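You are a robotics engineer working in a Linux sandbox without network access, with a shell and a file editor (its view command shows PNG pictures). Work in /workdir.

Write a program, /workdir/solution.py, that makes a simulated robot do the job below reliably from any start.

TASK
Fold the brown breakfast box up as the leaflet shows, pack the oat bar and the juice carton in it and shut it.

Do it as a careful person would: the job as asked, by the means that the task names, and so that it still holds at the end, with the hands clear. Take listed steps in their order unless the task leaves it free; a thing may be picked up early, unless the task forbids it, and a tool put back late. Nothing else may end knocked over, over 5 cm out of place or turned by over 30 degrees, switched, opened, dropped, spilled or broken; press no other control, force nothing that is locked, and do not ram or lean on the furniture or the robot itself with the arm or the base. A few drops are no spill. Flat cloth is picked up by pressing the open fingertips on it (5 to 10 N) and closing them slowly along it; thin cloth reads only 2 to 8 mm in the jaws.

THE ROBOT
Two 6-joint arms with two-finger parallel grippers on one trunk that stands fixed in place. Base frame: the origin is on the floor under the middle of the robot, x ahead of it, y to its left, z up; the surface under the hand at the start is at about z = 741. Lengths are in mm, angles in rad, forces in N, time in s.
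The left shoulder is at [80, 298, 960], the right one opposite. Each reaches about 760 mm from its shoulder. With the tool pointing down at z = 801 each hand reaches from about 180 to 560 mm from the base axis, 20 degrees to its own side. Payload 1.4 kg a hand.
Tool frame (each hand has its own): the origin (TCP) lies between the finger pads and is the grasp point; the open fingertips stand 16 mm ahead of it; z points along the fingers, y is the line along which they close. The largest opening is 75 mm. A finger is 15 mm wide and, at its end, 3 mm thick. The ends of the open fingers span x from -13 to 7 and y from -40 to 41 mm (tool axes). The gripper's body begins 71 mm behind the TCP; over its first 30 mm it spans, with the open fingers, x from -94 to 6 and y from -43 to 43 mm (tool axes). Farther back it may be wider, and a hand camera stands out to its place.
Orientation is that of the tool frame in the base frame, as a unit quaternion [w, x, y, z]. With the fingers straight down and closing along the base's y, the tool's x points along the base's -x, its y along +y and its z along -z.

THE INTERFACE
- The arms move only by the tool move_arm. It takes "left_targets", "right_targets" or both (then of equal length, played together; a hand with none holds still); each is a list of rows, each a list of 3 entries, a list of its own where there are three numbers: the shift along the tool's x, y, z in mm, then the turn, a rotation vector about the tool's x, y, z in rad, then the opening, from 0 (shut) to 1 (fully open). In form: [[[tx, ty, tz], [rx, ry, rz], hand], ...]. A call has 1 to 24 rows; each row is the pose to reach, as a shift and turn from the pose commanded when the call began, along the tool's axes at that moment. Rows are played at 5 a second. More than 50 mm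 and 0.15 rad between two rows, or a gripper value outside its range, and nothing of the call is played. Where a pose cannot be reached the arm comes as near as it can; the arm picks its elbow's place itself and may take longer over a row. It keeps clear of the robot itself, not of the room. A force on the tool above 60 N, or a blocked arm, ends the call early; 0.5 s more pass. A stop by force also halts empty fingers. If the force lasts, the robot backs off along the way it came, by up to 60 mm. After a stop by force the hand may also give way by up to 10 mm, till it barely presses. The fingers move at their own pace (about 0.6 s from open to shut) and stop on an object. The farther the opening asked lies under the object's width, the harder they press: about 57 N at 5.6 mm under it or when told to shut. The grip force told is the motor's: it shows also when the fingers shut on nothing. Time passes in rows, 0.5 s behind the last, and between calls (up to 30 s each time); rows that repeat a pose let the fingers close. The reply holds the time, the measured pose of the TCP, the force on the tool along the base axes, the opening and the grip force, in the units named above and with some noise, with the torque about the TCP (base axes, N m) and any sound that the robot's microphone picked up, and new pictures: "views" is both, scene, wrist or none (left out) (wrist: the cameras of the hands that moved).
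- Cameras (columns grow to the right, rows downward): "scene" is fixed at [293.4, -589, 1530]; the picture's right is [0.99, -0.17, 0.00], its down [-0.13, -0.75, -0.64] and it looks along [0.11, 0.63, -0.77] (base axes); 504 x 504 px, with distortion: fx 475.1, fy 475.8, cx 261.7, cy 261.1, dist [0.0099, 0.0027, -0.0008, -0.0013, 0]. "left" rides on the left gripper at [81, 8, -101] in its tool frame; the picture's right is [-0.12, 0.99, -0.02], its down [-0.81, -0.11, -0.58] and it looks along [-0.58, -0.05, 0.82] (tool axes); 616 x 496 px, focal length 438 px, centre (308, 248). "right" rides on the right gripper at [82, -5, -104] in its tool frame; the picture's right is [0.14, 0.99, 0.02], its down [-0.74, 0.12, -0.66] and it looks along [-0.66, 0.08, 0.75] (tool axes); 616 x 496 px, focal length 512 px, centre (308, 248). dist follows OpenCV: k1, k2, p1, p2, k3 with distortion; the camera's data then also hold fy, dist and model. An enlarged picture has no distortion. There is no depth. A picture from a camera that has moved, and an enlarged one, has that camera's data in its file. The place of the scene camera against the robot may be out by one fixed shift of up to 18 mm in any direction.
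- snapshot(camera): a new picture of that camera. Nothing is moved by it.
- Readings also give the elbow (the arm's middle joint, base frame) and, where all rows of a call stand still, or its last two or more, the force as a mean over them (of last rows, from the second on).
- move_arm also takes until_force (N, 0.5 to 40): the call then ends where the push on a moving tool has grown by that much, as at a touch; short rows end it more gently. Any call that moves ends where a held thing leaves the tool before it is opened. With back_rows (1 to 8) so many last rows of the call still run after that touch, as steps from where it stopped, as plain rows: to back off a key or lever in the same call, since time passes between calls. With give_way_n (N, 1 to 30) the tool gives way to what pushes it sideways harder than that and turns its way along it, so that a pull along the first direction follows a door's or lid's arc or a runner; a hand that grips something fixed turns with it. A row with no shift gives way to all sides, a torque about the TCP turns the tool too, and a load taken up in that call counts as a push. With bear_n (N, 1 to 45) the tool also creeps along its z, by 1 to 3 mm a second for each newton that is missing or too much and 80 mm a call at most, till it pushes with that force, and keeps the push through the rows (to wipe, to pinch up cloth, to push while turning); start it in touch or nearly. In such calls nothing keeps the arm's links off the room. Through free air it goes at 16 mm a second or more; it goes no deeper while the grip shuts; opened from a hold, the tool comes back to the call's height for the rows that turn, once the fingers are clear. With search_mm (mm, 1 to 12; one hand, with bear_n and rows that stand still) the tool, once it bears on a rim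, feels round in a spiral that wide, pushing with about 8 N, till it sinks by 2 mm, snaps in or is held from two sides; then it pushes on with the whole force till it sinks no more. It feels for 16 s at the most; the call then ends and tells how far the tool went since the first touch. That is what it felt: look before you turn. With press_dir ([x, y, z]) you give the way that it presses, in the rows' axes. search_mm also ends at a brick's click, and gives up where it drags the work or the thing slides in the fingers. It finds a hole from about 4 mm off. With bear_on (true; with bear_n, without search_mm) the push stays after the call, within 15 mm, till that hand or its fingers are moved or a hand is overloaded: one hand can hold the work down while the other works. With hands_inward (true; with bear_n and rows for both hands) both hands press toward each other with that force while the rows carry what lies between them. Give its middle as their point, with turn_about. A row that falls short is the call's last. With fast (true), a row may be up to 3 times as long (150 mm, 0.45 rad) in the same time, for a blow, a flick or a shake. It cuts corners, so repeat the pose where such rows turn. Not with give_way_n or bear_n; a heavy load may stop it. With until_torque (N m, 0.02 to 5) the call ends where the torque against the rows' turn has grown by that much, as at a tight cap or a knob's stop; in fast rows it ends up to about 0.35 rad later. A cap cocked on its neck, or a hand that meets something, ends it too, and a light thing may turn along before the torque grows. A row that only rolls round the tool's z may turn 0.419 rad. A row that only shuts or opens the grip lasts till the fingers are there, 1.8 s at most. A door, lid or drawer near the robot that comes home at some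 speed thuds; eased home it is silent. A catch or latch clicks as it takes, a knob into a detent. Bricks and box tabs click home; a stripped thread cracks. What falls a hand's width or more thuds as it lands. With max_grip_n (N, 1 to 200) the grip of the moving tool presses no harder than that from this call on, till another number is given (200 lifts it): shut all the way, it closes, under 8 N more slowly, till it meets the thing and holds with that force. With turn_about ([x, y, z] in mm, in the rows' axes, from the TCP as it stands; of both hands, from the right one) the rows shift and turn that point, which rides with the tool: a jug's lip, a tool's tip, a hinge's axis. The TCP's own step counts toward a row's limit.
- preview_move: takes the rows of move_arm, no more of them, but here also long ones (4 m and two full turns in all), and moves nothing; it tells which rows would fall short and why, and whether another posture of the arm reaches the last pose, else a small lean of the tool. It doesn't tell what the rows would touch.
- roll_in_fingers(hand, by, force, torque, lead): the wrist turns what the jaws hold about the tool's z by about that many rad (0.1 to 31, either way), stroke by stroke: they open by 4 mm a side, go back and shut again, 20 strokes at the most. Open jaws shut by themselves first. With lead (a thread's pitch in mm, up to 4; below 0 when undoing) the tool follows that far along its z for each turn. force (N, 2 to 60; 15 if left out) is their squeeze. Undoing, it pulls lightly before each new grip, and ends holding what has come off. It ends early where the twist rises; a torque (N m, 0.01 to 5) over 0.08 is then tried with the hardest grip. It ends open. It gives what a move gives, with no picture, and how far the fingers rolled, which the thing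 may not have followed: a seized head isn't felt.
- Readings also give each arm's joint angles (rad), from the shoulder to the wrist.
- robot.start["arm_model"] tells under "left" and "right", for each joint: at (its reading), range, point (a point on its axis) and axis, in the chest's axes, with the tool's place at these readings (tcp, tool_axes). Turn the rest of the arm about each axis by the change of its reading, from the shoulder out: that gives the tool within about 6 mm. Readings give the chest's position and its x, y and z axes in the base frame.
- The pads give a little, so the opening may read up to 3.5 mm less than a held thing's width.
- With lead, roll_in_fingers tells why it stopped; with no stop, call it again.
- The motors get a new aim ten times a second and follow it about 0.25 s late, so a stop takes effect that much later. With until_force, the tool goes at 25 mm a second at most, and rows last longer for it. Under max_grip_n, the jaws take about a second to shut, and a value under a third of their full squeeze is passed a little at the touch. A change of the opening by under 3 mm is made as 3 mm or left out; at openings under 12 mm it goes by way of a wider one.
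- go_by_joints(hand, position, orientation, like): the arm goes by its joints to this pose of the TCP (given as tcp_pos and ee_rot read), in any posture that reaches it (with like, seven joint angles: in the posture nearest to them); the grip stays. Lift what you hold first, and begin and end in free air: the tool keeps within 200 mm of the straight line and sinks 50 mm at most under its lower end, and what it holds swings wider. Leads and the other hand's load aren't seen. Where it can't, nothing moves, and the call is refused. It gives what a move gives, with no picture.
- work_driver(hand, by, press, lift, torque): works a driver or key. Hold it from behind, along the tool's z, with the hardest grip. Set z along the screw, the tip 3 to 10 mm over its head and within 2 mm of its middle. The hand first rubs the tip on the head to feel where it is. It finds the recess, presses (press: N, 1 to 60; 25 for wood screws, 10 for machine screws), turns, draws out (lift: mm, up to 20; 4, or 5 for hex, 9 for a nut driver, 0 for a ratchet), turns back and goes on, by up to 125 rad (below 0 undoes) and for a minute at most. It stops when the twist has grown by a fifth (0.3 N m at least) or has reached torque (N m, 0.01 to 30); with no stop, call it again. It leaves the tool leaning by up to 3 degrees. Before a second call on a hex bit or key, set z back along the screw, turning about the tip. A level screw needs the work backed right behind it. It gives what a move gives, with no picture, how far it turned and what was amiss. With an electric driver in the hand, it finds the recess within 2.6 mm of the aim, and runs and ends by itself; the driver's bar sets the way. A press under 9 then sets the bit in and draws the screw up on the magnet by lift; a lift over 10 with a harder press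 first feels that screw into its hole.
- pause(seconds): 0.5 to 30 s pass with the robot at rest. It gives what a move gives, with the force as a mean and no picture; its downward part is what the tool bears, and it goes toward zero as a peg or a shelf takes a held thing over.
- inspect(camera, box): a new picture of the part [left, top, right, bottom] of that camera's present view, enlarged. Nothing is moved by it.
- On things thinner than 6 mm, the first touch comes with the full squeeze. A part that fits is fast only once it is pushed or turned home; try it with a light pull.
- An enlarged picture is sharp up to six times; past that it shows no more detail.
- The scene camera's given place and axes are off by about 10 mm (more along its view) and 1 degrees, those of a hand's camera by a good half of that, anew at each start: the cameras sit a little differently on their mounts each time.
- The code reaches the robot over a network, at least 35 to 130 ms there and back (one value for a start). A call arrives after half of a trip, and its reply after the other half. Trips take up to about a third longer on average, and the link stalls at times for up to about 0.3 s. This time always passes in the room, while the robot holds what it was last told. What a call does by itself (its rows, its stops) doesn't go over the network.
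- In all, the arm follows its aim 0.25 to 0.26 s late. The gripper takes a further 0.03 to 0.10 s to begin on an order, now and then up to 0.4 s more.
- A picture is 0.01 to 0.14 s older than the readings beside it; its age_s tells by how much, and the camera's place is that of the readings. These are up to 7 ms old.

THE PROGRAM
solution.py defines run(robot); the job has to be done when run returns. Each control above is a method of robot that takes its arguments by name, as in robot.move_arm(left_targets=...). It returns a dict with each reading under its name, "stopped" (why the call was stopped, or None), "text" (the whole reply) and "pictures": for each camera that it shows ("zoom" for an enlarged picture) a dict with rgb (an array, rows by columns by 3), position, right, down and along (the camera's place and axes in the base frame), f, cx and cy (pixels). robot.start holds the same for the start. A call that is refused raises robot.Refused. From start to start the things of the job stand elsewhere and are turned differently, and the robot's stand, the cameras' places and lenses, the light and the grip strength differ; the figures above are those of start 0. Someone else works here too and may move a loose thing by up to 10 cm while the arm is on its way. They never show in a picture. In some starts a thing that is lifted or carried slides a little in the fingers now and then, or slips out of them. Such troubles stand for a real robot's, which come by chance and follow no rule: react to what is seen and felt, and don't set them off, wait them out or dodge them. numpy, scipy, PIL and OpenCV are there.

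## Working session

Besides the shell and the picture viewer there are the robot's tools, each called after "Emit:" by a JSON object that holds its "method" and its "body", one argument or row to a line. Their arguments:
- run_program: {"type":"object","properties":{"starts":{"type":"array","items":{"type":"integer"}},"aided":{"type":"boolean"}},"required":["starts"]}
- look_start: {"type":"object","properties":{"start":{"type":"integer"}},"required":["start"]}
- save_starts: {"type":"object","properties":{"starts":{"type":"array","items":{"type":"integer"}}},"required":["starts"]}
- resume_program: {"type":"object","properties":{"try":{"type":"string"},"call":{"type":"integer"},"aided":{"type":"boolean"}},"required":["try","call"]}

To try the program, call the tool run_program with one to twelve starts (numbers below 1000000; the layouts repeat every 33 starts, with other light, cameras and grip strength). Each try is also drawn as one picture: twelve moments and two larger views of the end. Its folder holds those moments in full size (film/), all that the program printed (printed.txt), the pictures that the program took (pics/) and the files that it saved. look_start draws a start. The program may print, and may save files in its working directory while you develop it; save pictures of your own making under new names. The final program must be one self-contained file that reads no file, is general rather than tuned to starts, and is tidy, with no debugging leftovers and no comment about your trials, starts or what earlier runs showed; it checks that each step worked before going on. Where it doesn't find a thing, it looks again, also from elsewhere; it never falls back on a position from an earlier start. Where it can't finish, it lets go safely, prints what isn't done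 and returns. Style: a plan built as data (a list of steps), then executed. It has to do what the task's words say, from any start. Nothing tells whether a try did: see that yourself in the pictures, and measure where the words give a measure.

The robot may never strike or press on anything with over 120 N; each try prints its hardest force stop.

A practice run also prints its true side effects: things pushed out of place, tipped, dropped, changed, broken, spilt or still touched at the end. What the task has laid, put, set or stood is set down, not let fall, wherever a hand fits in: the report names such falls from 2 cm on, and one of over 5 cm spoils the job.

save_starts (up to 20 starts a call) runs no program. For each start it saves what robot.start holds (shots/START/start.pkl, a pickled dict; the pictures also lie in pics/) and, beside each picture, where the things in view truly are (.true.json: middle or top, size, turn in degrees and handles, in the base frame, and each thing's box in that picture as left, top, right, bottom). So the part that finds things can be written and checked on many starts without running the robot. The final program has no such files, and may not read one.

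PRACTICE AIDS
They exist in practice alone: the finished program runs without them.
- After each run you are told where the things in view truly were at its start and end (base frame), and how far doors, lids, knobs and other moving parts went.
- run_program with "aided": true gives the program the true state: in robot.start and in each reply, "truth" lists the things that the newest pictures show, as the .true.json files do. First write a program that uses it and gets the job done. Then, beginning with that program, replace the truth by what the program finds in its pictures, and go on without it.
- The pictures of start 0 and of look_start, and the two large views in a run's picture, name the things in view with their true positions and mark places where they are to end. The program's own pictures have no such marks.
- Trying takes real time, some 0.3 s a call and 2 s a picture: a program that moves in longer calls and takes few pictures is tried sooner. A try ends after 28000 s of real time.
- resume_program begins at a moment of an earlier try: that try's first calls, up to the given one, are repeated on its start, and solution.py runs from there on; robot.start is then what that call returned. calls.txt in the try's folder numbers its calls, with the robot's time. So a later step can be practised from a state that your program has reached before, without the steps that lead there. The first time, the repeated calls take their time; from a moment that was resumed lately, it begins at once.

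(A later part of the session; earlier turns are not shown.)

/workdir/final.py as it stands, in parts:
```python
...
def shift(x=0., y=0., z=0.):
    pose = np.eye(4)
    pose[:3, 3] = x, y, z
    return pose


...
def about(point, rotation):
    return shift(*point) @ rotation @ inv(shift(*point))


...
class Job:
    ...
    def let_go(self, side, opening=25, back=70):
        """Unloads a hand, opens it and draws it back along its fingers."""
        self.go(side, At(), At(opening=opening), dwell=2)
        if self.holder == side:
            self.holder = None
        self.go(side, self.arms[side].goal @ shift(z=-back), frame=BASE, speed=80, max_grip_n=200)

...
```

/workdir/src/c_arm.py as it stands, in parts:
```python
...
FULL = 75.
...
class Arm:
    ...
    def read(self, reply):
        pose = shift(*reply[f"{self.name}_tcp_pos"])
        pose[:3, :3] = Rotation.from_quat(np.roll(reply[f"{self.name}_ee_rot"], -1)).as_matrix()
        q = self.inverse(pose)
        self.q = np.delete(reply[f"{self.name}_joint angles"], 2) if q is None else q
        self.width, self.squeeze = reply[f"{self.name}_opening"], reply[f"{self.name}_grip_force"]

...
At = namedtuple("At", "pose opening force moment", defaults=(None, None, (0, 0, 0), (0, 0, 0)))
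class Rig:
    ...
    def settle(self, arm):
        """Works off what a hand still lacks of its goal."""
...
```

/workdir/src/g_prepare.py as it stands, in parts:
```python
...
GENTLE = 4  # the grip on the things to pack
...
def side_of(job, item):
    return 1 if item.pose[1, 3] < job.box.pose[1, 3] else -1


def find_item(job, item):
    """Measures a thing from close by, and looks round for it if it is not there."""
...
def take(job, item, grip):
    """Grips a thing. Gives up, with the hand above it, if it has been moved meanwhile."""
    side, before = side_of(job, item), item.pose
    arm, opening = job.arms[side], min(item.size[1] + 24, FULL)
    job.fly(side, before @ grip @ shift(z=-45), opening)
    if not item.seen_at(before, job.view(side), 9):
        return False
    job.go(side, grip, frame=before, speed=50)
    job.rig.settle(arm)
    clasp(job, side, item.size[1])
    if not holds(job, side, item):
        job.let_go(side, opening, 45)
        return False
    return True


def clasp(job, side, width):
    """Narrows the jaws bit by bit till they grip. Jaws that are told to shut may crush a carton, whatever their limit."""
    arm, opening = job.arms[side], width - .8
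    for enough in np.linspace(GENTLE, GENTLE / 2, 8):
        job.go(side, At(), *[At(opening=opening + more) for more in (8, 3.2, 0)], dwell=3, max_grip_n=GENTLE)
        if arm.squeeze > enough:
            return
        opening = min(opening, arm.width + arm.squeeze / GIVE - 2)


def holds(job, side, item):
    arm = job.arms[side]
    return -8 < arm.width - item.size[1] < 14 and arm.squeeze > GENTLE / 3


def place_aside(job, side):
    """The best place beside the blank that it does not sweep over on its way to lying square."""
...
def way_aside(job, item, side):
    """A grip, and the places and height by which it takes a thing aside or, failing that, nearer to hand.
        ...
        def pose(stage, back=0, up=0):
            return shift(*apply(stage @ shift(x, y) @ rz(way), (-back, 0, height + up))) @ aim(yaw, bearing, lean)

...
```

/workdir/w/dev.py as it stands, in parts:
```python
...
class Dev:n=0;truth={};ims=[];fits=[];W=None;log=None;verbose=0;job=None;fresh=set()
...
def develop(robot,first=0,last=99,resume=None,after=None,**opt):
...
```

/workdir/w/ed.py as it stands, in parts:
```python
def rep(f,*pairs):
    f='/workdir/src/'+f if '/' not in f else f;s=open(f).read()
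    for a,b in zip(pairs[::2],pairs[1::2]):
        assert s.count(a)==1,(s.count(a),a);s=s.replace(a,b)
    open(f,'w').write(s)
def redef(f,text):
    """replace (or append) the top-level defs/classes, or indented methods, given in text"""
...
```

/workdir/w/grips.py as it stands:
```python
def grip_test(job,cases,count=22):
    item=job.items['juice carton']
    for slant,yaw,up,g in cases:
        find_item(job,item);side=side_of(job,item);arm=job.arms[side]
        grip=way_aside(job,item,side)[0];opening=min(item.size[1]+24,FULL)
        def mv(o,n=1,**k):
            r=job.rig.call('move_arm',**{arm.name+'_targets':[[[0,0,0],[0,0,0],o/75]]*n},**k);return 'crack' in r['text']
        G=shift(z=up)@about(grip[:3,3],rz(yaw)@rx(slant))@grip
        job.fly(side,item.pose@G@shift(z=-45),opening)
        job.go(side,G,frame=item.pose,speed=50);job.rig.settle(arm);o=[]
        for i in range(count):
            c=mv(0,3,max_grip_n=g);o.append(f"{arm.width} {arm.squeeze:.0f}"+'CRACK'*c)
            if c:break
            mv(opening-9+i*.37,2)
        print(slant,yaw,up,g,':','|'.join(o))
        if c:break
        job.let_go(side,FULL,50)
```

Emit:
{"method": "resume_program", "body": {
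  "try": "140_start75",
  "call": 111
}}

```text
start 75: the program ran to its end; ended at 632 s after 337 calls; force stops 0; side effects: togo juice broken; picture: runs/161_start75/film.png
truly, at the start (base frame, mm): brown breakfast box middle [447.0, 127.0, 738.0], turned -131.0 degrees; oat bar middle [456.0, 507.0, 745.0], turned -110.0 degrees; brown breakfast box inside top [450.0, 124.0, 739.0], turned -131.0 degrees; juice carton middle [432.0, -228.0, 752.0], turned -33.0 degrees; brown breakfast box right inner wall middle [302.0, -36.0, 738.0], turned to 0.0 degrees (shut 90.0, open 0.0); brown breakfast box right wall top middle [327.0, -8.0, 738.0], turned to 0.0 degrees (shut 90.0, open 0.0); brown breakfast box right outer wall middle [352.0, 20.0, 738.0], turned to 0.0 degrees (shut 90.0, open 0.0); brown breakfast box right front ear middle [283.0, 92.0, 738.0], turned to -0.0 degrees (shut 90.0, open 0.0); brown breakfast box right back ear middle [432.0, -40.0, 738.0], turned to 0.0 degrees (shut 90.0, open 0.0); brown breakfast box front wall middle [371.0, 194.0, 738.0], turned to 0.0 degrees (shut 90.0, open 0.0); brown breakfast box right lid wing middle [516.0, -99.0, 738.0], turned to 0.0 degrees (shut 90.0, open 0.0); brown breakfast box back wall middle [523.0, 60.0, 738.0], turned to -0.0 degrees (shut 90.0, open 0.0); brown breakfast box lid middle [597.0, -6.0, 738.0], turned to 0.0 degrees (shut 90.0, open 0.0); brown breakfast box left front ear middle [461.0, 294.0, 738.0], turned to -0.0 degrees (shut 90.0, open 0.0); brown breakfast box left outer wall middle [541.0, 234.0, 738.0], turned to 0.0 degrees (shut 90.0, open 0.0)
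truly, at the end (base frame, mm): brown breakfast box middle [447.0, 127.0, 738.0], turned -131.0 degrees; oat bar middle [394.0, 362.0, 745.0], turned -169.0 degrees; brown breakfast box inside top [450.0, 124.0, 739.0], turned -131.0 degrees; juice carton middle [431.0, -227.0, 752.0], turned -33.0 degrees; brown breakfast box right lid wing middle [516.0, -99.0, 738.0], turned to 0.0 degrees (shut 90.0, open 0.0); brown breakfast box left front ear middle [461.0, 294.0, 738.0], turned to -0.0 degrees (shut 90.0, open 0.0); brown breakfast box right back ear middle [432.0, -40.0, 738.0], turned to 0.0 degrees (shut 90.0, open 0.0); brown breakfast box front wall middle [371.0, 194.0, 738.0], turned to 0.0 degrees (shut 90.0, open 0.0); brown breakfast box right inner wall middle [302.0, -36.0, 738.0], turned to 0.0 degrees (shut 90.0, open 0.0); brown breakfast box right wall top middle [327.0, -8.0, 738.0], turned to 0.0 degrees (shut 90.0, open 0.0); brown breakfast box left outer wall middle [541.0, 234.0, 738.0], turned to 0.0 degrees (shut 90.0, open 0.0); brown breakfast box right outer wall middle [352.0, 20.0, 738.0], turned to 0.0 degrees (shut 90.0, open 0.0); brown breakfast box left wall top middle [567.0, 263.0, 738.0], turned to 0.0 degrees (shut 90.0, open 0.0); brown breakfast box lid middle [597.0, -6.0, 738.0], turned to 0.0 degrees (shut 90.0, open 0.0); brown breakfast box left inner wall middle [591.0, 291.0, 738.0], turned to 0.0 degrees (shut 90.0, open 0.0); brown breakfast box tuck flap middle [669.0, -69.0, 738.0], turned to -0.0 degrees (shut 90.0, open 0.0)
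truly, parts that move: brown breakfast box right inner wall turns from 90 (shut) to 0 (open) degrees: 0 at the start, 0 to 0 on the way, 0 at the end; brown breakfast box right wall top turns from 90 (shut) to 0 (open) degrees: 0 at the start, 0 to 0 on the way, 0 at the end; brown breakfast box right outer wall turns from 90 (shut) to 0 (open) degrees: 0 at the start, 0 to 0 on the way, 0 at the end; brown breakfast box right front ear turns from 90 (shut) to 0 (open) degrees: -0 at the start, -0 to -0 on the way, -0 at the end; brown breakfast box right back ear turns from 90 (shut) to 0 (open) degrees: 0 at the start, 0 to 0 on the way, 0 at the end; brown breakfast box front wall turns from 90 (shut) to 0 (open) degrees: 0 at the start, 0 to 0 on the way, 0 at the end; brown breakfast box right lid wing turns from 90 (shut) to 0 (open) degrees: 0 at the start, 0 to 0 on the way, 0 at the end; brown breakfast box back wall turns from 90 (shut) to 0 (open) degrees: -0 at the start, -0 to -0 on the way, -0 at the end
44.2 45.1>48.1 0|45.1>48.1 0|45.1>48.1 0|45.1>48.1 0|45.1>48.1 0|45.1>48.1 0|45.1>48.1 0|45.1>48.1 0|45.1>48.1 0|45.1>48.1 0|45.1>48.1 0|45.1>48.1 0|45.1>48.1 0|45.1>48.1 0|45.1>48.1 0|45.1>48.1 0|45.1>48.1 0|45.1>48.1 0|45.1>48.1 0|45.1>48.1 0|45.1>48.1 0|45.1>48.1 0|45.1>48.1 0|45.1>48.1 0|45.1>48.1 0|45.1>48.1 0|45.1>48.1 0|45.1>48.1 0|45.1>48.1 0|45.1>48.1 0|45.1>48.1 0|45.1>48.1 0|45.1>48.1 0|45.1>48.1 0|45.1>48.1 0|45.1>45.4 2|44.3>45.0 3|45.1>48.1 0|45.1>48.1 0|45.1>48.1 0|45.1>48.1 0|45.1>48.1 0|45.1>48.1 0|45.1>48.1 0|45.1>48.1 0|45.1>48.1 0|45.1>48.1 0|45.1>48.1 0|45.1>48.1 0|45.1>48.1 0|45.1>48.1 0|45.1>48.1 0|45.1>48.1 0|45.1>48.1 0|45.1>48.1 0|45.1>48.1 0|45.1>48.1 0|45.1>48.1 0|45.1>48.1 0|45.1>48.1 0|45.1>48.1 0|45.1>48.1 0|45.1>48.1 0|45.1>48.1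 0|45.1>48.1 0|45.1>48.1 0|45.1>48.1 0|45.1>48.1 0|45.1>48.1 0|45.1>48.1 0
43.5 43.9>44.6 5|43.7>44.6 5|43.7>46.7 0|43.7>46.7 0|43.7>46.7 0|43.7>46.7 0|43.7>46.7 0|43.7>46.7 0|43.7>46.7 0|43.7>46.7 0|43.7>46.7 0|43.7>46.7 0|43.7>46.7 0|43.7>46.7 0|43.7>46.7 0|43.7>46.7 0|43.7>46.7 0|43.7>46.7 0|43.7>46.7 0|43.7>46.7 0|43.7>46.7 0|43.7>46.7 0|43.7>46.7 0|43.7>46.7 0|43.7>46.7 0|43.7>46.7 0|43.7>46.7 0|43.7>46.7 0|43.7>46.7 0|43.7>46.7 0
42.8 42.8>44.3 8|43.2>44.5 7|43.4>46.4 0|43.4>46.4 0|43.4>46.4 0|43.4>46.4 0|43.4>46.4 0|43.4>46.4 0|43.4>46.4 0|43.4>46.4 0
42 42.6>44.1 9|42.2>43.5 0 1.5sCRACK
```

```bash
cd /workdir && grep -n "max_grip_n\|GENTLE\|GIVE" src/*.py; cat src/f_job.py; cat w/ed.py
```

```text
src/f_job.py:67:        self.together({side: [At(opening=0)] for side in sides}, dwell=3, max_grip_n=200)
src/f_job.py:80:        self.go(side, self.arms[side].goal @ shift(z=-back), frame=BASE, speed=80, max_grip_n=200)
src/g_prepare.py:15:GENTLE = 4  # the grip on the things to pack
src/g_prepare.py:16:GIVE = 4.5  # N for each mm that they give in it
src/g_prepare.py:120:    for enough in np.linspace(GENTLE, GENTLE / 2, 8):
src/g_prepare.py:121:        job.go(side, At(), *[At(opening=opening + more) for more in (8, 3.2, 0)], dwell=3, max_grip_n=GENTLE)
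src/g_prepare.py:124:        opening = min(opening, arm.width + arm.squeeze / GIVE - 2)
src/g_prepare.py:129:    return -8 < arm.width - item.size[1] < 14 and arm.squeeze > GENTLE / 3
src/j_pack.py:63:    job.go(side, shift(z=20) @ arm.goal @ shift(z=-70), frame=BASE, speed=60, max_grip_n=200)


# ----------------------------------------------------------------------------------- the job

ON_TABLE = (8, 8, 1, .3, .3, 2)  # how far a box that stands on the table may be off


class Job:
    """The robot, what it knows of the things, and the moves and looks that the steps are made of."""

    def __init__(self, robot):
        self.rig = Rig(robot)
        self.arms = self.rig.arms
        self.cameras = {side: Camera(arm, robot.start["pictures"][arm.name]) for side, arm in self.arms.items()}
        self.items = breakfast()
        self.box = None
        self.holder = None  # the side whose hand holds the box
        self.anchor = None  # the pose in which that hand has the box standing on the table
        self.level = 755.  # the table is no higher than this, till it has been seen
        self.near, self.far = 300., 640.  # between these the table is known to be there, and free of the leaflet's stand

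    def blocks(self):
        table = Block(shift(500, 0, self.level - 50), np.array([400, 900, 50]))
        stand = Block(shift(self.far + 20, 0, self.level) @ ry(20) @ shift(50, 0, 200), np.array([50, 450, 200]))
        things = [item.block() for item in self.items.values() if item.pose is not None]
        return [table, stand] + things + (self.box.blocks() if self.box else [])

    def stand_at(self, x, y, angle):
        return shift(x, y, self.level) @ rz(angle)

    def bearing(self, side, point):
        """The direction from a point to an arm's shoulder."""
        x, y = self.arms[side].shoulder[:2] - point[:2]
        return np.degrees(np.arctan2(y, x))

    def fly(self, side, pose, opening=None):
        self.rig.travel(self.arms[side], pose, self.blocks(), opening)

    def reach(self, side, pose, opening=None):
        """Goes through free air to a pose in the box frame."""
        self.fly(side, self.box.pose @ pose, opening)

    def approach(self, side, pose, opening):
        """The same for a box that no hand holds. Makes sure that it has not been moved meanwhile."""
        self.reach(side, pose, opening)
        if Cover([self.view(side)], self.level).misfit(self.box) > 1e9:
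            raise Trouble("the box is no longer where it was")

    def rest(self, side):
        self.fly(side, shift(290, -390 * side, 950) @ aim(180), FULL)

    def go(self, side, *path, **options):
        """Goes straight through waypoints in the box frame."""
        self.together({side: path}, **options)

    def together(self, paths, frame=None, **options):
        frame = self.box.pose if frame is None else frame
        self.rig.move({self.arms[side]: path for side, path in paths.items()}, frame, **options)

    def miss(self, side):
        """Where a hand is, from its goal, along the box's axes."""
        arm = self.arms[side]
        return (arm.tip() - arm.goal)[:3, 3] @ self.box.pose[:3, :3]

    def pinch(self, *sides):
        """Shuts the fingers on card."""
        self.together({side: [At(opening=0)] for side in sides}, dwell=3, max_grip_n=200)
        self.check_pinch(*sides)

    def check_pinch(self, *sides):
        for side in sides:
            if self.arms[side].width < 1.3:
                raise Trouble(f"the {NAMES[side]} hand does not hold the card")

    def let_go(self, side, opening=25, back=70):
        """Unloads a hand, opens it and draws it back along its fingers."""
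        self.go(side, At(), At(opening=opening), dwell=2)
        if self.holder == side:
            self.holder = None
        self.go(side, self.arms[side].goal @ shift(z=-back), frame=BASE, speed=80, max_grip_n=200)

    def held(self):
        """The holding hand's pose in the box frame."""
        return inv(self.box.pose) @ self.anchor

    def keeping(self, push):
        """The waypoint in which the holding hand presses the box down, as if on the middle of its floor."""
        return At(self.held(), None, -push * Z, -.09 * push * self.holder * Y)

    def reseat(self):
        """Loosens the holding hand for a moment, so that a box that has slid in it stands flat again."""
        side, arm = self.holder, self.arms[self.holder]
        self.go(side, At(self.held(), force=-2 * Z), At(), At(), At(opening=arm.width + 13), speed=40, dwell=2)
        self.rig.settle(arm)
        self.pinch(side)
        self.go(side, At(force=-2 * Z))

    def view(self, side):
        name = NAMES[side]
        picture = self.rig.call("snapshot", camera=name)["pictures"][name]
        return View(self.cameras[side], picture, self.arms[-side])

    def face(self, side, point, swing=0, lean_toward=0, lean=0, distance=300):
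        """Aims a camera at a point, from as near to the given way as the arm can.

        The swing and the lean's direction count from the bearing of the shoulder.
        """
        arm, bearing = self.arms[side], self.bearing(side, point)
        router = Router(arm, self.arms[-side], self.blocks(), FULL)
        for ease, more in ((1, 0), (.85, 0), (.85, 10), (.6, 10), (.6, -15), (.4, 20), (0, 25), (0, 40)):
            orientation = aim(bearing + side * swing * ease, bearing + side * lean_toward * ease, lean + more)
            pose = self.cameras[side].tip_to_see(point, orientation, distance)
            q = arm.solve(pose)
            if q is not None and q[1] > -.4 and .45 < q[2] < 2.8 and router.gaps(q[None]).min() > 25:
                self.fly(side, pose, FULL)
                return True
        return False

    def look(self, side, point, creases=None, loose=ON_TABLE, **ways):
        """Finds the box anew, aiming a camera at a point of it. `creases` tells how far each may be off."""
        return self.refit(self.views_of(side, point, **ways), creases, loose)

    def refit(self, views, creases=None, loose=ON_TABLE):
        """Fits the box as it is believed to be, and tries other angles for the creases that are in doubt."""
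        def merit(fit):
            surprise = sum(abs(fit.box.angles[name] - self.box.angles[name]) / spread for name, spread in creases.items())
            sunk = max(0, self.level - 5 - min(block.pose[2, 3] for block in fit.box.blocks()))
            return cover.score(fit.box) + .15 * fit.agrees.sum() - .3 * (~fit.agrees).sum() - surprise - 20 * sunk

        creases, cover = creases or {}, Cover(views, self.level)
        fit = Fit(self.box, views, loose, creases)
        if fit.support() < .6:
            fit = max(fit, Fit(cover.search(self.box), views, loose, creases), key=merit)
        for name, spread in creases.items():
            if spread > 5 and (fit.support(name) < .8 or fit.doubt(name) > 3):
                starts = [Box(fit.box.pose, {**fit.box.angles, name: self.box.angles[name] + step * spread})
                          for step in (-4.5, -3, -1.5, 1.5, 3, 4.5)]
                fit = max(fit, *(Fit(start, views, loose, creases) for start in starts), key=merit)
        return self.adopt(fit)

    def adopt(self, fit):
        if fit.support() < .5:
            raise Trouble("the box does not look as expected")
        self.box.pose = fit.box.pose
        self.box.angles.update(fit.box.angles)
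        return fit

    def free_sides(self):
        return [side for side in NAMES if side != self.holder]

    def free_hands(self, keep=None):
        """Takes the hands, but for the one to keep, off whatever they touch."""
        for side, arm in self.arms.items():
            arm.halt()
            if side == keep and 1.3 < arm.width < 11:
                self.go(side, At(opening=0, force=-Z))
            elif self.box and arm.goal[2, 3] < self.level + 280:
                for back in (60, 25, 0):
                    with suppress(Trouble):
                        self.let_go(side, min(arm.width + 14, FULL), back)
                        break

    def recover(self, creases):
        """Gets ready to try a step again: frees the hands and sees how the box and some creases stand."""
        self.free_hands(self.holder)
        for side in self.free_sides():
            self.rest(side)
        if self.holder:
            self.reseat()
        if self.box:
            middles = [block.pose[:3, 3] for name, block in zip(PANELS, Box(BASE, self.box.angles).blocks()) if name in creases]
            views = [view for side in self.free_sides()
                     for view in self.views_of(side, np.mean([(40 * side, 0, 40), *middles], 0))]
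            self.refit(views, dict.fromkeys(creases, 15), (15, 15, 1, .5, .5, 5))

    def views_of(self, side, point, ways=((0, 0, 15), (55, 20, 15))):
        """Views of a point of the box from several ways."""
        return [self.view(side) for way in ways if self.face(side, apply(self.box.pose, point), *way)] or [self.view(side)]
def rep(f,*pairs):
    f='/workdir/src/'+f if '/' not in f else f;s=open(f).read()
    for a,b in zip(pairs[::2],pairs[1::2]):
        assert s.count(a)==1,(s.count(a),a);s=s.replace(a,b)
    open(f,'w').write(s)
def redef(f,text):
    """replace (or append) the top-level defs/classes, or indented methods, given in text"""
    import re
    f='/workdir/src/'+f if '/' not in f else f;s=open(f).read();text=text.strip('\n');ind=re.match(' *',text).group()
    for part in re.split(r'\n\n+(?=%s(?:def|class) )'%ind,text):
        head=re.match(r' *(def|class) \w+',part).group();m=list(re.finditer(r'^%s\b.*\n(?:\n*%s .*\n)*'%(head,ind),s,re.M));assert len(m)<2,head
        if m:s=s[:m[0].start()]+part.rstrip('\n')+'\n'+s[m[0].end():]
        else:s+=('\n' if ind else '\n\n')+part.rstrip('\n')+'\n'
    open(f,'w').write(s)
```

```bash
cd /workdir && cat w/dev.py; sed -n 325,364p src/d_see.py
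```

```text
# development harness: state persistence, truth comparison, montage
exec(open('/workdir/w/hd.py').read());import os,traceback
short=lambda n:''.join(w[0] for w in n.split()) if n not in('flap','lid') else n
class Dev:n=0;truth={};ims=[];fits=[];W=None;log=None;verbose=0;job=None;fresh=set()
def say(*a,loud=0):
    if Dev.log is None:Dev.log=open('log.txt','w')
    print(*a,file=Dev.log,flush=True)
    if loud or Dev.verbose:print(*a)
_call=Rig.call
def call(s,control,**kw):
    r=_call(s,control,**kw);Dev.n+=1
    t=[l for l in r['text'].split('\n') if l and not l.startswith(('left_','right_','chest','time_s','taken')) and 'joints allow' not in l and 'cy of its own' not in l]
    if t or r['stopped']:say('   !!',Dev.n,str(t)[:150].replace('; the commanded pose is now the measured one',''))
    if r.get('truth'):
        if control!='snapshot' or Dev.moved:Dev.truth={}
        Dev.truth.update({t['name'].replace('brown breakfast box','').strip().replace('tuck flap','flap').replace('lid wing','wing'):t for t in r['truth']})
    Dev.moved=control!='snapshot'
    return r
Rig.call=call;Dev.moved=1
def true_box():
    T=Dev.truth
    if '' not in T:return None
    t=T[''];Q=[(complex(*p),complex(*T[n]['pivot'][:2])) for n,p in(('front wall',(0,-66.5)),('back wall',(0,66.5)),('left outer wall',(-108.3,0)),('right outer wall',(108.3,0))) if n in T]+[(0,complex(*t['centre'][:2]))]
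    a,c=np.array(Q).T;z=((c-c.mean())*np.conj(a-a.mean())).sum()+3300*np.exp(1j*np.radians(t['yaw']));z/=abs(z);o=c.mean()-z*a.mean()
    return shift(o.real,o.imag,t['centre'][2]-1.5)@rz(np.degrees(np.angle(z)))
def addim(im,label=''):
    im=im[::-1,::-1].copy();cv2.putText(im,f'{Dev.n} {label}',(4,34),0,1.2,(255,255,0),3);Dev.ims.append(im);cv2.imwrite(f'o{Dev.n:03}_{len(Dev.ims):03}.jpg',im[...,::-1])
def flush():
    cv2.imwrite('/workdir/w/m.png',np.zeros((8,8),'uint8'))
    if Dev.ims:
        n=len(Dev.ims)
        for f in('m.png','/workdir/w/m.png'):montage(Dev.ims,2 if n<5 else 3 if n<10 else 4 if n<21 else 5 if n<31 else 6,1100 if n<21 else 1300,f)
def report(box,was=None):
    o='';B=true_box()
    if was is not None:D=inv(was.pose)@box.pose;o+=f'moved {D[:3,3]} {heading(D):.1f} '
    if B is not None and Dev.W is not None:D=inv(Dev.W@B)@box.pose;o+=f"ERR {D[:3,3]} {heading(D):.1f}"+(f" t{Dev.truth['']['tilt']}" if Dev.truth['']['tilt'] else '')
    for n in CREASES:
        t=Dev.truth.get(n,{}).get('now');e=box.angles[n]
        if (t is not None and abs(t-e)>3.5) or (was is not None and abs(e-Dev.last.get(n,0))>4):o+=f" {short(n)}={e:.0f}"+('' if t is None else f'({t:.0f})');Dev.last[n]=e
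    return o
Dev.last={}
_adopt=Job.adopt
def adopt(s,fit,*a,**k):
    say(f'   # {Dev.n} {fit.support():.2f}/{fit.agrees.sum()}',report(fit.box,s.box))
    for v in fit.views:addim(overlay(v,fit.box))
    if Dev.keep:
        V=[copy.deepcopy(v) for v in fit.views]
        for v in V:v.raw=(v.raw-.5).clip(0,255).astype('uint8')
        dump((Dev.n,V,s.box,fit.box,Dev.truth,Dev.W,Dev.args),f'fit{Dev.n:03}.pkl')
    return _adopt(s,fit,*a,**k)
_refit=Job.refit
def refit(s,views,creases=None,loose=ON_TABLE):Dev.args=(creases,loose);return _refit(s,views,creases,loose)
Job.refit=refit;Dev.args=None
Job.adopt=adopt;Dev.keep=1
def peek(job,side,box=True):
    v=job.view(side);say(f'   o {Dev.n}',report(job.box));addim(overlay(v,job.box if box else None))
def angs(job,side,names=None):
    job.rig.call('snapshot',camera=NAMES[side]);n=NAMES[side][0]
    say('    ',*[f"{short(k)}={t['now']}" for k,t in sorted(Dev.truth.items()) if 'now' in t and short(k) in (names or ('bw','fw',n+'ow',n+'wt',n+'iw'))],*([] if true_box() is None else ['box at',(D:=inv(job.box.pose)@Dev.W@true_box())[:3,3],round(heading(D),1)]))
def scene(job,p=(0,0,60),half=100):
    c=job.rig.call('snapshot',camera='scene')['pictures']['scene'];d=apply(job.box.pose,p)-c['position'];z=d@c['along']
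    u,v=np.clip(np.array([d@c['right'],d@c['down']])/z*c['f']+(c['cx'],c['cy']),half,504-half)
    im=job.rig.call('inspect',camera='scene',box=[int(u-half),int(v-half),int(u+half),int(v+half)])['pictures']['zoom']['rgb'];addim(cv2.resize(im[49:-49],(616,496))[::-1,::-1]);say(f'   s {Dev.n}',report(job.box))
_measure=Item.measure
def measure(s,views,level,*a,**k):
    e=_measure(s,views,level,*a,**k);t=Dev.truth.get(s.name);o=''
    if t and Dev.W is not None and s.pose is not None:o=f"ERR {(s.block().pose[:3,3]-apply(Dev.W,t['centre']))} {wrap(heading(s.pose)-heading(Dev.W)-t['yaw']-90*(s.name[0]=='j'),180):.0f} true size {t['size']}"
    say(f'   i {Dev.n} {s.name} {e:.1f}',*([] if s.pose is None else [s.pose[:2,3],round(heading(s.pose)),s.size]),o)
    for v in views[-1:]:
        im=overlay(v,None)
        if s.pose is not None:cv2.polylines(im,[cv2.convexHull(v.project(apply(s.pose,s.CORNERS*s.size))[0].astype('int32'))],1,(255,0,255),2)
        if Dev.items:addim(im)
    return e
Item.measure=measure;Dev.items=1
_tog=Job.together
def together(s,paths,frame=None,**kw):
    _tog(s,paths,frame,**kw);F=inv(s.box.pose if frame is None else frame);o=[]
    for k in paths:
        a=s.arms[k];g,J=a.statics(a.q);fr=a.friction*(FRICTION+LOAD_FRICTION*abs(g));f=np.linalg.lstsq((J[:3]/STIFFNESS/fr).T,(a.command-a.q+a.sag*g/STIFFNESS)/fr-a.motion,rcond=None)[0]
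        o.append(f"{a.name[0]} {(F@a.goal)[:3,3].round().astype(int)} e{(F@a.tip()-F@a.goal)[:3,3]} f{F[:3,:3]@f} w{a.width}"+(f' g{a.squeeze}' if a.width>25 and a.squeeze>1 else '')+(f" rot{np.degrees(rotvec(F@a.tip()@inv(F@a.goal)))}\n     q{a.q} lack{(a.lack()*1e3).round()} lead{((a.command-a.q)*1e3).round()} m{a.motion}\n" if Dev.joints else ''))
    if Dev.moves:say(Dev.n,' | '.join(o))
Job.together=together;Dev.moves=1;Dev.joints=0
class Pk(pickle.Pickler):
    def persistent_id(s,o):
        if isinstance(o,type) and globals().get(o.__name__) is o and o.__name__ in('Job','Rig','Arm','Camera','View','Box','Item','Block','At'):return o.__name__
        if o is Dev.robot:return 'robot'
        if callable(o) and getattr(o,'__name__','')=='<lambda>':return 'lambda'
class Un(pickle.Unpickler):
    def persistent_load(s,k):return Dev.robot if k=='robot' else None if k=='lambda' else globals()[k]
Dev.robot=object()
def dump(o,f):Pk(open(f,'wb')).dump(o)
def undump(f):return Un(open(f,'rb')).load()
def mark(job,name):
    dump((job,Dev.W,Dev.n,Dev.last),f'state_{Dev.n}.pkl');say(f'== {Dev.n}: {name}')
def restore(run,n):
    job,Dev.W,Dev.n,Dev.last=undump(glob.glob(f'/workdir/runs/{run}*/state_{n}.pkl')[0])
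    class R:start=pickle.load(open('/workdir/shots/6/start.pkl','rb'))
    new=Job(R)
    for a,b in [(job,new),(job.rig,new.rig)]+[(job.arms[s],new.arms[s]) for s in NAMES]+[(job.items[k],new.items[k]) for k in job.items]:a.__dict__={**b.__dict__,**a.__dict__}
    for k,i in breakfast().items():
        for a in('colour','weight'):setattr(job.items[k],a,getattr(i,a))
    return job
def logged(f):
    def g(job,*a):
        try:return f(job,*a)
        except Trouble as e:say('RETRY',Dev.n,e,[f'{f.name}:{f.lineno}' for f in traceback.extract_tb(e.__traceback__) if '/src/' in f.filename][:3]);dump((job,Dev.W,Dev.n,Dev.last),f'state_{Dev.n}.pkl');raise
    return g
def develop(robot,first=0,last=99,resume=None,after=None,**opt):
    Dev.robot=robot
    for k,v in opt.items():setattr(Dev,k,v)
    job=restore(*resume) if resume else Job(robot);Dev.job=job;t=time.time()
    if 'before' in opt:opt['before'](job)
    try:
        for i,step in list(enumerate(PLAN))[first:last]:
            mark(job,f'{i} {step.title}');carry_out(job,step._replace(action=logged(step.action)))
            if i==0:
                T=[k for k in robot.start.get('truth',[]) if k['name'].startswith('brown')];Dev.truth={t['name'][20:]:t for t in T};B=true_box()
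                if B is None:job.face(1,job.box.pose[:3,3]);job.view(1);B=true_box();job.rest(1)
                if B is not None:Dev.W=job.box.pose@inv(B)
                say('box',job.box.pose[:3,3],round(heading(job.box.pose)),'far',round(job.far))
                for a in job.arms.values():say(a.errors,a.friction,a.sag*100)
        mark(job,'end')
        if after:after(job);mark(job,'end2')
        say(f'done {time.time()-t:.0f}s',loud=1)
    except Trouble as e:say('TROUBLE',Dev.n,e,[f'{f.name}:{f.lineno}' for f in traceback.extract_tb(e.__traceback__) if '/src/' in f.filename][:3],loud=1)
    except Exception:say(traceback.format_exc()[-900:],loud=1)
    dump((job,Dev.W,Dev.n,Dev.last),'state_last.pkl');flush()

def stepwise(lo,hi,see):
    "split the moves of calls lo..hi (counted unsplit) into single waypoints, calling see(job) after each"
    def f(job):
        go=Job.go;c=[0]
        def split(s,side,*path,**kw):
            c[0]+=1
            if not lo<=c[0]<=hi:return go(s,side,*path,**kw)
            for p in path:go(s,side,p,**kw);see(s)
        Job.go=split
    return f
_seen_in=Item.seen_in
def seen_in(s,box,view):
    P=_seen_in(s,box,view);say(f'   in {Dev.n} {s.name[0]} {len(P)}',*([P.min(0)[:2],P.max(0)[:2]] if len(P) else []))
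    if Dev.inside:addim(overlay(view,None))
    return P
Item.seen_in=seen_in;Dev.inside=0
def show(job,tag='',names=('bw','fw','low','liw','row','riw','rfe','lfe')):
    for s in NAMES:job.rig.call('snapshot',camera=NAMES[s])
    job.rig.call('snapshot',camera='scene')
    T=Dev.truth
    say(tag,'tilt',T.get('',{}).get('tilt'),*[f"{short(k)}={t.get('now')}/z{t['centre'][2]-job.level+Dev.W[2,3]:.0f}" for k,t in sorted(T.items()) if short(k) in names])
def after_each(see,lo=1,hi=99):
    def f(job):
        tog=Job.together;c=[0]
        def g(s,*a,**k):
            tog(s,*a,**k);c[0]+=1
            if lo<=c[0]<=hi:see(s)
        Job.together=g
    return f
_approach=Job.approach
def approach(s,side,pose,opening):
    v=Job.view;got=[]
    def view(j,k):got.append(v(j,k));return got[-1]
    Job.view=view
    try:_approach(s,side,pose,opening)
    finally:
        Job.view=v
        if got:
            V=copy.deepcopy(got[0]);V.raw=(V.raw-.5).clip(0,255).astype('uint8');who=traceback.extract_stack()[-2].name
            dump((who,side,V,s.box,s.level),f'near{Dev.n:03}.pkl');say('   near',Dev.n,who,side,round(Cover(got,s.level).misfit(s.box)))
Job.approach=approach
        self.misfits(self.values)

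    def agreeing(self, camera):
        """How many of a camera's sightings the solution explains."""
        if not self.sightings:
            return 0
        misfits = norm(self.misfits(self.values), axis=1)
        return sum(view.camera is camera and misfit < 5 for (view, _, _), misfit in zip(self.sightings, misfits))


class Cover:
    """Scores a box by how much more card than other things it covers in some views."""

    def __init__(self, views, level):
        pixels = np.mgrid[4:616:10, 4:496:10].reshape(2, -1).T
        self.probes = []
        for view in views:
            vote = view.card()[pixels[:, 1], pixels[:, 0]] - .5
            on_table = (abs(view.on_level(pixels, level)[:, :2] - (440, 0)) < (220, 460)).all(1)
            vote = np.where(on_table | (vote < 0), vote, vote / 3)
            self.probes.append((view.pose[:3, 3], view.rays(pixels[np.isfinite(vote)]), vote[np.isfinite(vote)]))

    def score(self, box):
        panels = box.panels()
        return sum(vote[np.isfinite(ray_lengths(panels, eye, rays)).any(1)].sum() for eye, rays, vote in self.probes)

    def misfit(self, box):
        """How much better the box would score elsewhere."""
        return self.score(self.search(box)) - self.score(box)

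    def search(self, box):
        """Slides and turns the box on the table, coarse to fine, till it scores best."""
        def moved(change):
            return Box(box.pose @ shift(*25 * change[:2]) @ rz(6 * change[2]), box.angles)

        best = np.zeros(3)
        for (scale, count), axis in itertools.product(((1, 3), (1, 2), (.5, 2), (.5, 1), (.25, 1)), np.eye(3)):
            best = max((best + step * scale * axis for step in range(-count, count + 1)),
                       key=lambda change: self.score(moved(change)) - .2 * change @ change)
        return moved(best)
```

```bash
cd /workdir && grep -n "def halt" -A8 src/c_arm.py; grep -n "def breakfast" -A6 src/e_items.py; python - <<'E'
exec(open('w/ed.py').read())
rep('g_prepare.py','''GENTLE = 4  # the grip on the things to pack
GIVE = 4.5  # N for each mm that they give in it
''','''GENTLE = 2.6  # the least grip on the things to pack
''','clasp(job, side, item.size[1])','clasp(job, side, abs(grip[:3, 1]) @ item.size)','arm.squeeze > GENTLE / 3','arm.squeeze > GENTLE / 2')
redef('g_prepare.py','''
def clasp(job, side, width):
    """Closes the jaws on a soft thing till they just hold it.

    The jaws make no stroke under 3 mm, and one that starts from a light touch can crush a carton, whatever their limit.
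    So each stroke starts from clear of the thing, and ends a little narrower than the last.
    """
    arm = job.arms[side]
    job.go(side, At(opening=width + 4), dwell=3, max_grip_n=GENTLE)
    for _ in range(10):
        if arm.squeeze > GENTLE:
            return
        end = arm.width - (1 if arm.squeeze > .5 else 2)
        for opening in (end + 7, end + 3, end + .9):
            job.go(side, At(opening=min(opening, FULL)), dwell=1, max_grip_n=200)
''')
open('w/grips.py','w').write('''
def grip_test(job,name,cases):
    item=job.items[name];find_item(job,item);side=side_of(job,item);arm=job.arms[side]
    grip=way_aside(job,item,side)[0];opening=min(item.size[1]+24,FULL);print(item.size)
    for slant,yaw,count in cases:
        G=about(grip[:3,3],rz(yaw)@rx(slant))@grip;o=[]
        job.fly(side,item.pose@G@shift(z=-45),opening)
        job.go(side,G,frame=item.pose,speed=50);job.rig.settle(arm)
        for i in range(count):
            n=Dev.n;clasp(job,side,abs(G[:3,1])@item.size+np.random.uniform(-1,1));o.append(f"{(Dev.n-n)//3}x {arm.width} {arm.squeeze:.1f}")
            if i%5==4:
                job.go(side,At(shift(z=18)@G,force=(0,0,item.weight)),frame=item.pose,speed=80,dwell=3);o[-1]+=f'>{arm.squeeze:.1f}'
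                job.go(side,G,frame=item.pose,speed=30)
            job.go(side,At(opening=opening-6),dwell=1)
        print(slant,yaw,':','|'.join(o))
        job.let_go(side,FULL,50);find_item(job,item)
''')
E
cat > solution.py <<'E'
exec(open('/workdir/w/dev.py').read());exec(open('/workdir/w/grips.py').read())
def run(robot):develop(robot,first=2,last=2,resume=('140_start75',101),after=lambda j:grip_test(j,'juice carton',[(0,0,25),(7,6,12),(-3,-4,15)]))
E
```

```text
143:    def halt(self):
144-        """Drops what was wanted, so that the next move begins where the hand is."""
145-        self.wanted, self.goal, self.wrench, self.trim = self.q, self.tip(), np.zeros(6), np.zeros(6)
146-
147-    def off_goal(self):
148-        return apart(self.tip(), self.goal)[0]
149-
150-    def insist(self, share=.7):
151-        """Makes the next commands lead by more, where something holds the hand back."""
106:def breakfast():
107-    return {"oat bar": Item("oat bar", (111, 38, 18), .4, lambda r, g, b: (g - r > .17) & (g - b > .08)),
108-            "juice carton": Item("juice carton", (82.5, 48, 31), 1.3,
109-                                 lambda r, g, b: (r - b > .7) & (r - g > .3) & (r > -1))}
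```

Emit:
{"method": "resume_program", "body": {
  "try": "140_start75",
  "call": 101,
  "aided": true
}}

```text
start 75: the program ran to its end; ended at 1287 s after 861 calls; force stops 0; side effects: none; picture: runs/162_start75/film.png
truly, at the start (base frame, mm): brown breakfast box middle [447.0, 127.0, 738.0], turned -131.0 degrees; oat bar middle [456.0, 507.0, 745.0], turned -110.0 degrees; brown breakfast box inside top [450.0, 124.0, 739.0], turned -131.0 degrees; juice carton middle [432.0, -228.0, 752.0], turned -33.0 degrees; brown breakfast box right inner wall middle [302.0, -36.0, 738.0], turned to 0.0 degrees (shut 90.0, open 0.0); brown breakfast box right wall top middle [327.0, -8.0, 738.0], turned to 0.0 degrees (shut 90.0, open 0.0); brown breakfast box right outer wall middle [352.0, 20.0, 738.0], turned to 0.0 degrees (shut 90.0, open 0.0); brown breakfast box right front ear middle [283.0, 92.0, 738.0], turned to -0.0 degrees (shut 90.0, open 0.0); brown breakfast box right back ear middle [432.0, -40.0, 738.0], turned to 0.0 degrees (shut 90.0, open 0.0); brown breakfast box front wall middle [371.0, 194.0, 738.0], turned to 0.0 degrees (shut 90.0, open 0.0); brown breakfast box right lid wing middle [516.0, -99.0, 738.0], turned to 0.0 degrees (shut 90.0, open 0.0); brown breakfast box back wall middle [523.0, 60.0, 738.0], turned to -0.0 degrees (shut 90.0, open 0.0); brown breakfast box lid middle [597.0, -6.0, 738.0], turned to 0.0 degrees (shut 90.0, open 0.0); brown breakfast box left front ear middle [461.0, 294.0, 738.0], turned to -0.0 degrees (shut 90.0, open 0.0); brown breakfast box left outer wall middle [541.0, 234.0, 738.0], turned to 0.0 degrees (shut 90.0, open 0.0)
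truly, at the end (base frame, mm): brown breakfast box middle [447.0, 127.0, 738.0], turned -131.0 degrees; oat bar middle [394.0, 362.0, 745.0], turned -169.0 degrees; juice carton middle [399.0, -229.0, 752.0], turned -36.0 degrees; brown breakfast box left front ear middle [461.0, 294.0, 738.0], turned to -0.0 degrees (shut 90.0, open 0.0); brown breakfast box front wall middle [371.0, 194.0, 738.0], turned to 0.0 degrees (shut 90.0, open 0.0); brown breakfast box right back ear middle [432.0, -40.0, 738.0], turned to 0.0 degrees (shut 90.0, open 0.0); brown breakfast box right lid wing middle [516.0, -99.0, 738.0], turned to 0.0 degrees (shut 90.0, open 0.0); brown breakfast box right inner wall middle [302.0, -36.0, 738.0], turned to 0.0 degrees (shut 90.0, open 0.0); brown breakfast box right wall top middle [327.0, -8.0, 738.0], turned to 0.0 degrees (shut 90.0, open 0.0); brown breakfast box left outer wall middle [541.0, 234.0, 738.0], turned to 0.0 degrees (shut 90.0, open 0.0); brown breakfast box right outer wall middle [352.0, 20.0, 738.0], turned to 0.0 degrees (shut 90.0, open 0.0); brown breakfast box left wall top middle [567.0, 263.0, 738.0], turned to 0.0 degrees (shut 90.0, open 0.0); brown breakfast box left inner wall middle [591.0, 291.0, 738.0], turned to 0.0 degrees (shut 90.0, open 0.0); brown breakfast box right front ear middle [283.0, 92.0, 738.0], turned to -0.0 degrees (shut 90.0, open 0.0); brown breakfast box lid middle [597.0, -6.0, 738.0], turned to 0.0 degrees (shut 90.0, open 0.0); brown breakfast box back wall middle [523.0, 60.0, 738.0], turned to -0.0 degrees (shut 90.0, open 0.0)
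truly, parts that move: brown breakfast box right inner wall turns from 90 (shut) to 0 (open) degrees: 0 at the start, 0 to 0 on the way, 0 at the end; brown breakfast box right wall top turns from 90 (shut) to 0 (open) degrees: 0 at the start, 0 to 0 on the way, 0 at the end; brown breakfast box right outer wall turns from 90 (shut) to 0 (open) degrees: 0 at the start, 0 to 0 on the way, 0 at the end; brown breakfast box right front ear turns from 90 (shut) to 0 (open) degrees: -0 at the start, -0 to -0 on the way, -0 at the end; brown breakfast box right back ear turns from 90 (shut) to 0 (open) degrees: 0 at the start, 0 to 0 on the way, 0 at the end; brown breakfast box front wall turns from 90 (shut) to 0 (open) degrees: 0 at the start, 0 to 0 on the way, 0 at the end; brown breakfast box right lid wing turns from 90 (shut) to 0 (open) degrees: 0 at the start, 0 to 0 on the way, 0 at the end; brown breakfast box back wall turns from 90 (shut) to 0 (open) degrees: -0 at the start, -0 to -0 on the way, -0 at the end
[77.3 45.  30.4]
0 0 : 3x 44.8 4.0|2x 44.6 4.8|4x 44.8 4.2|2x 44.6 4.1|3x 44.8 3.9>3.6|3x 44.8 4.4|3x 44.6 4.7|2x 44.6 4.7|2x 45.2 2.8|2x 44.8 3.6>3.6|2x 44.6 4.9|4x 44.8 3.1|2x 44.6 4.7|4x 44.8 4.0|3x 44.6 4.7>5.4|3x 45.2 2.8|2x 45.0 4.3|2x 44.8 4.6|4x 44.8 3.8|2x 44.8 4.2>4.5|2x 44.8 4.5|3x 44.6 4.6|2x 44.6 4.8|3x 45.0 2.8|2x 44.8 4.0>4.0
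7 6 : 6x 48.5 3.0|6x 48.3 3.0|7x 48.3 3.3|7x 48.1 3.3|7x 48.1 3.4>3.2|6x 47.9 4.2|7x 47.9 4.0|7x 47.9 3.6|6x 48.3 3.0|7x 48.1 3.2>0.1|10x 49.2 0.5|10x 49.8 1.0
-3 -4 : 5x 46.5 4.3|4x 46.5 3.8|5x 46.4 4.6|5x 46.5 4.0|4x 46.4 4.4>3.9|6x 46.2 3.5|5x 46.2 3.3|5x 46.2 4.2|5x 46.2 2.9|6x 46.0 4.2>4.0|6x 45.8 2.8|6x 45.4 4.4|7x 45.8 4.1|6x 45.8 3.7|6x 45.6 3.9>4.3
done 872s
```

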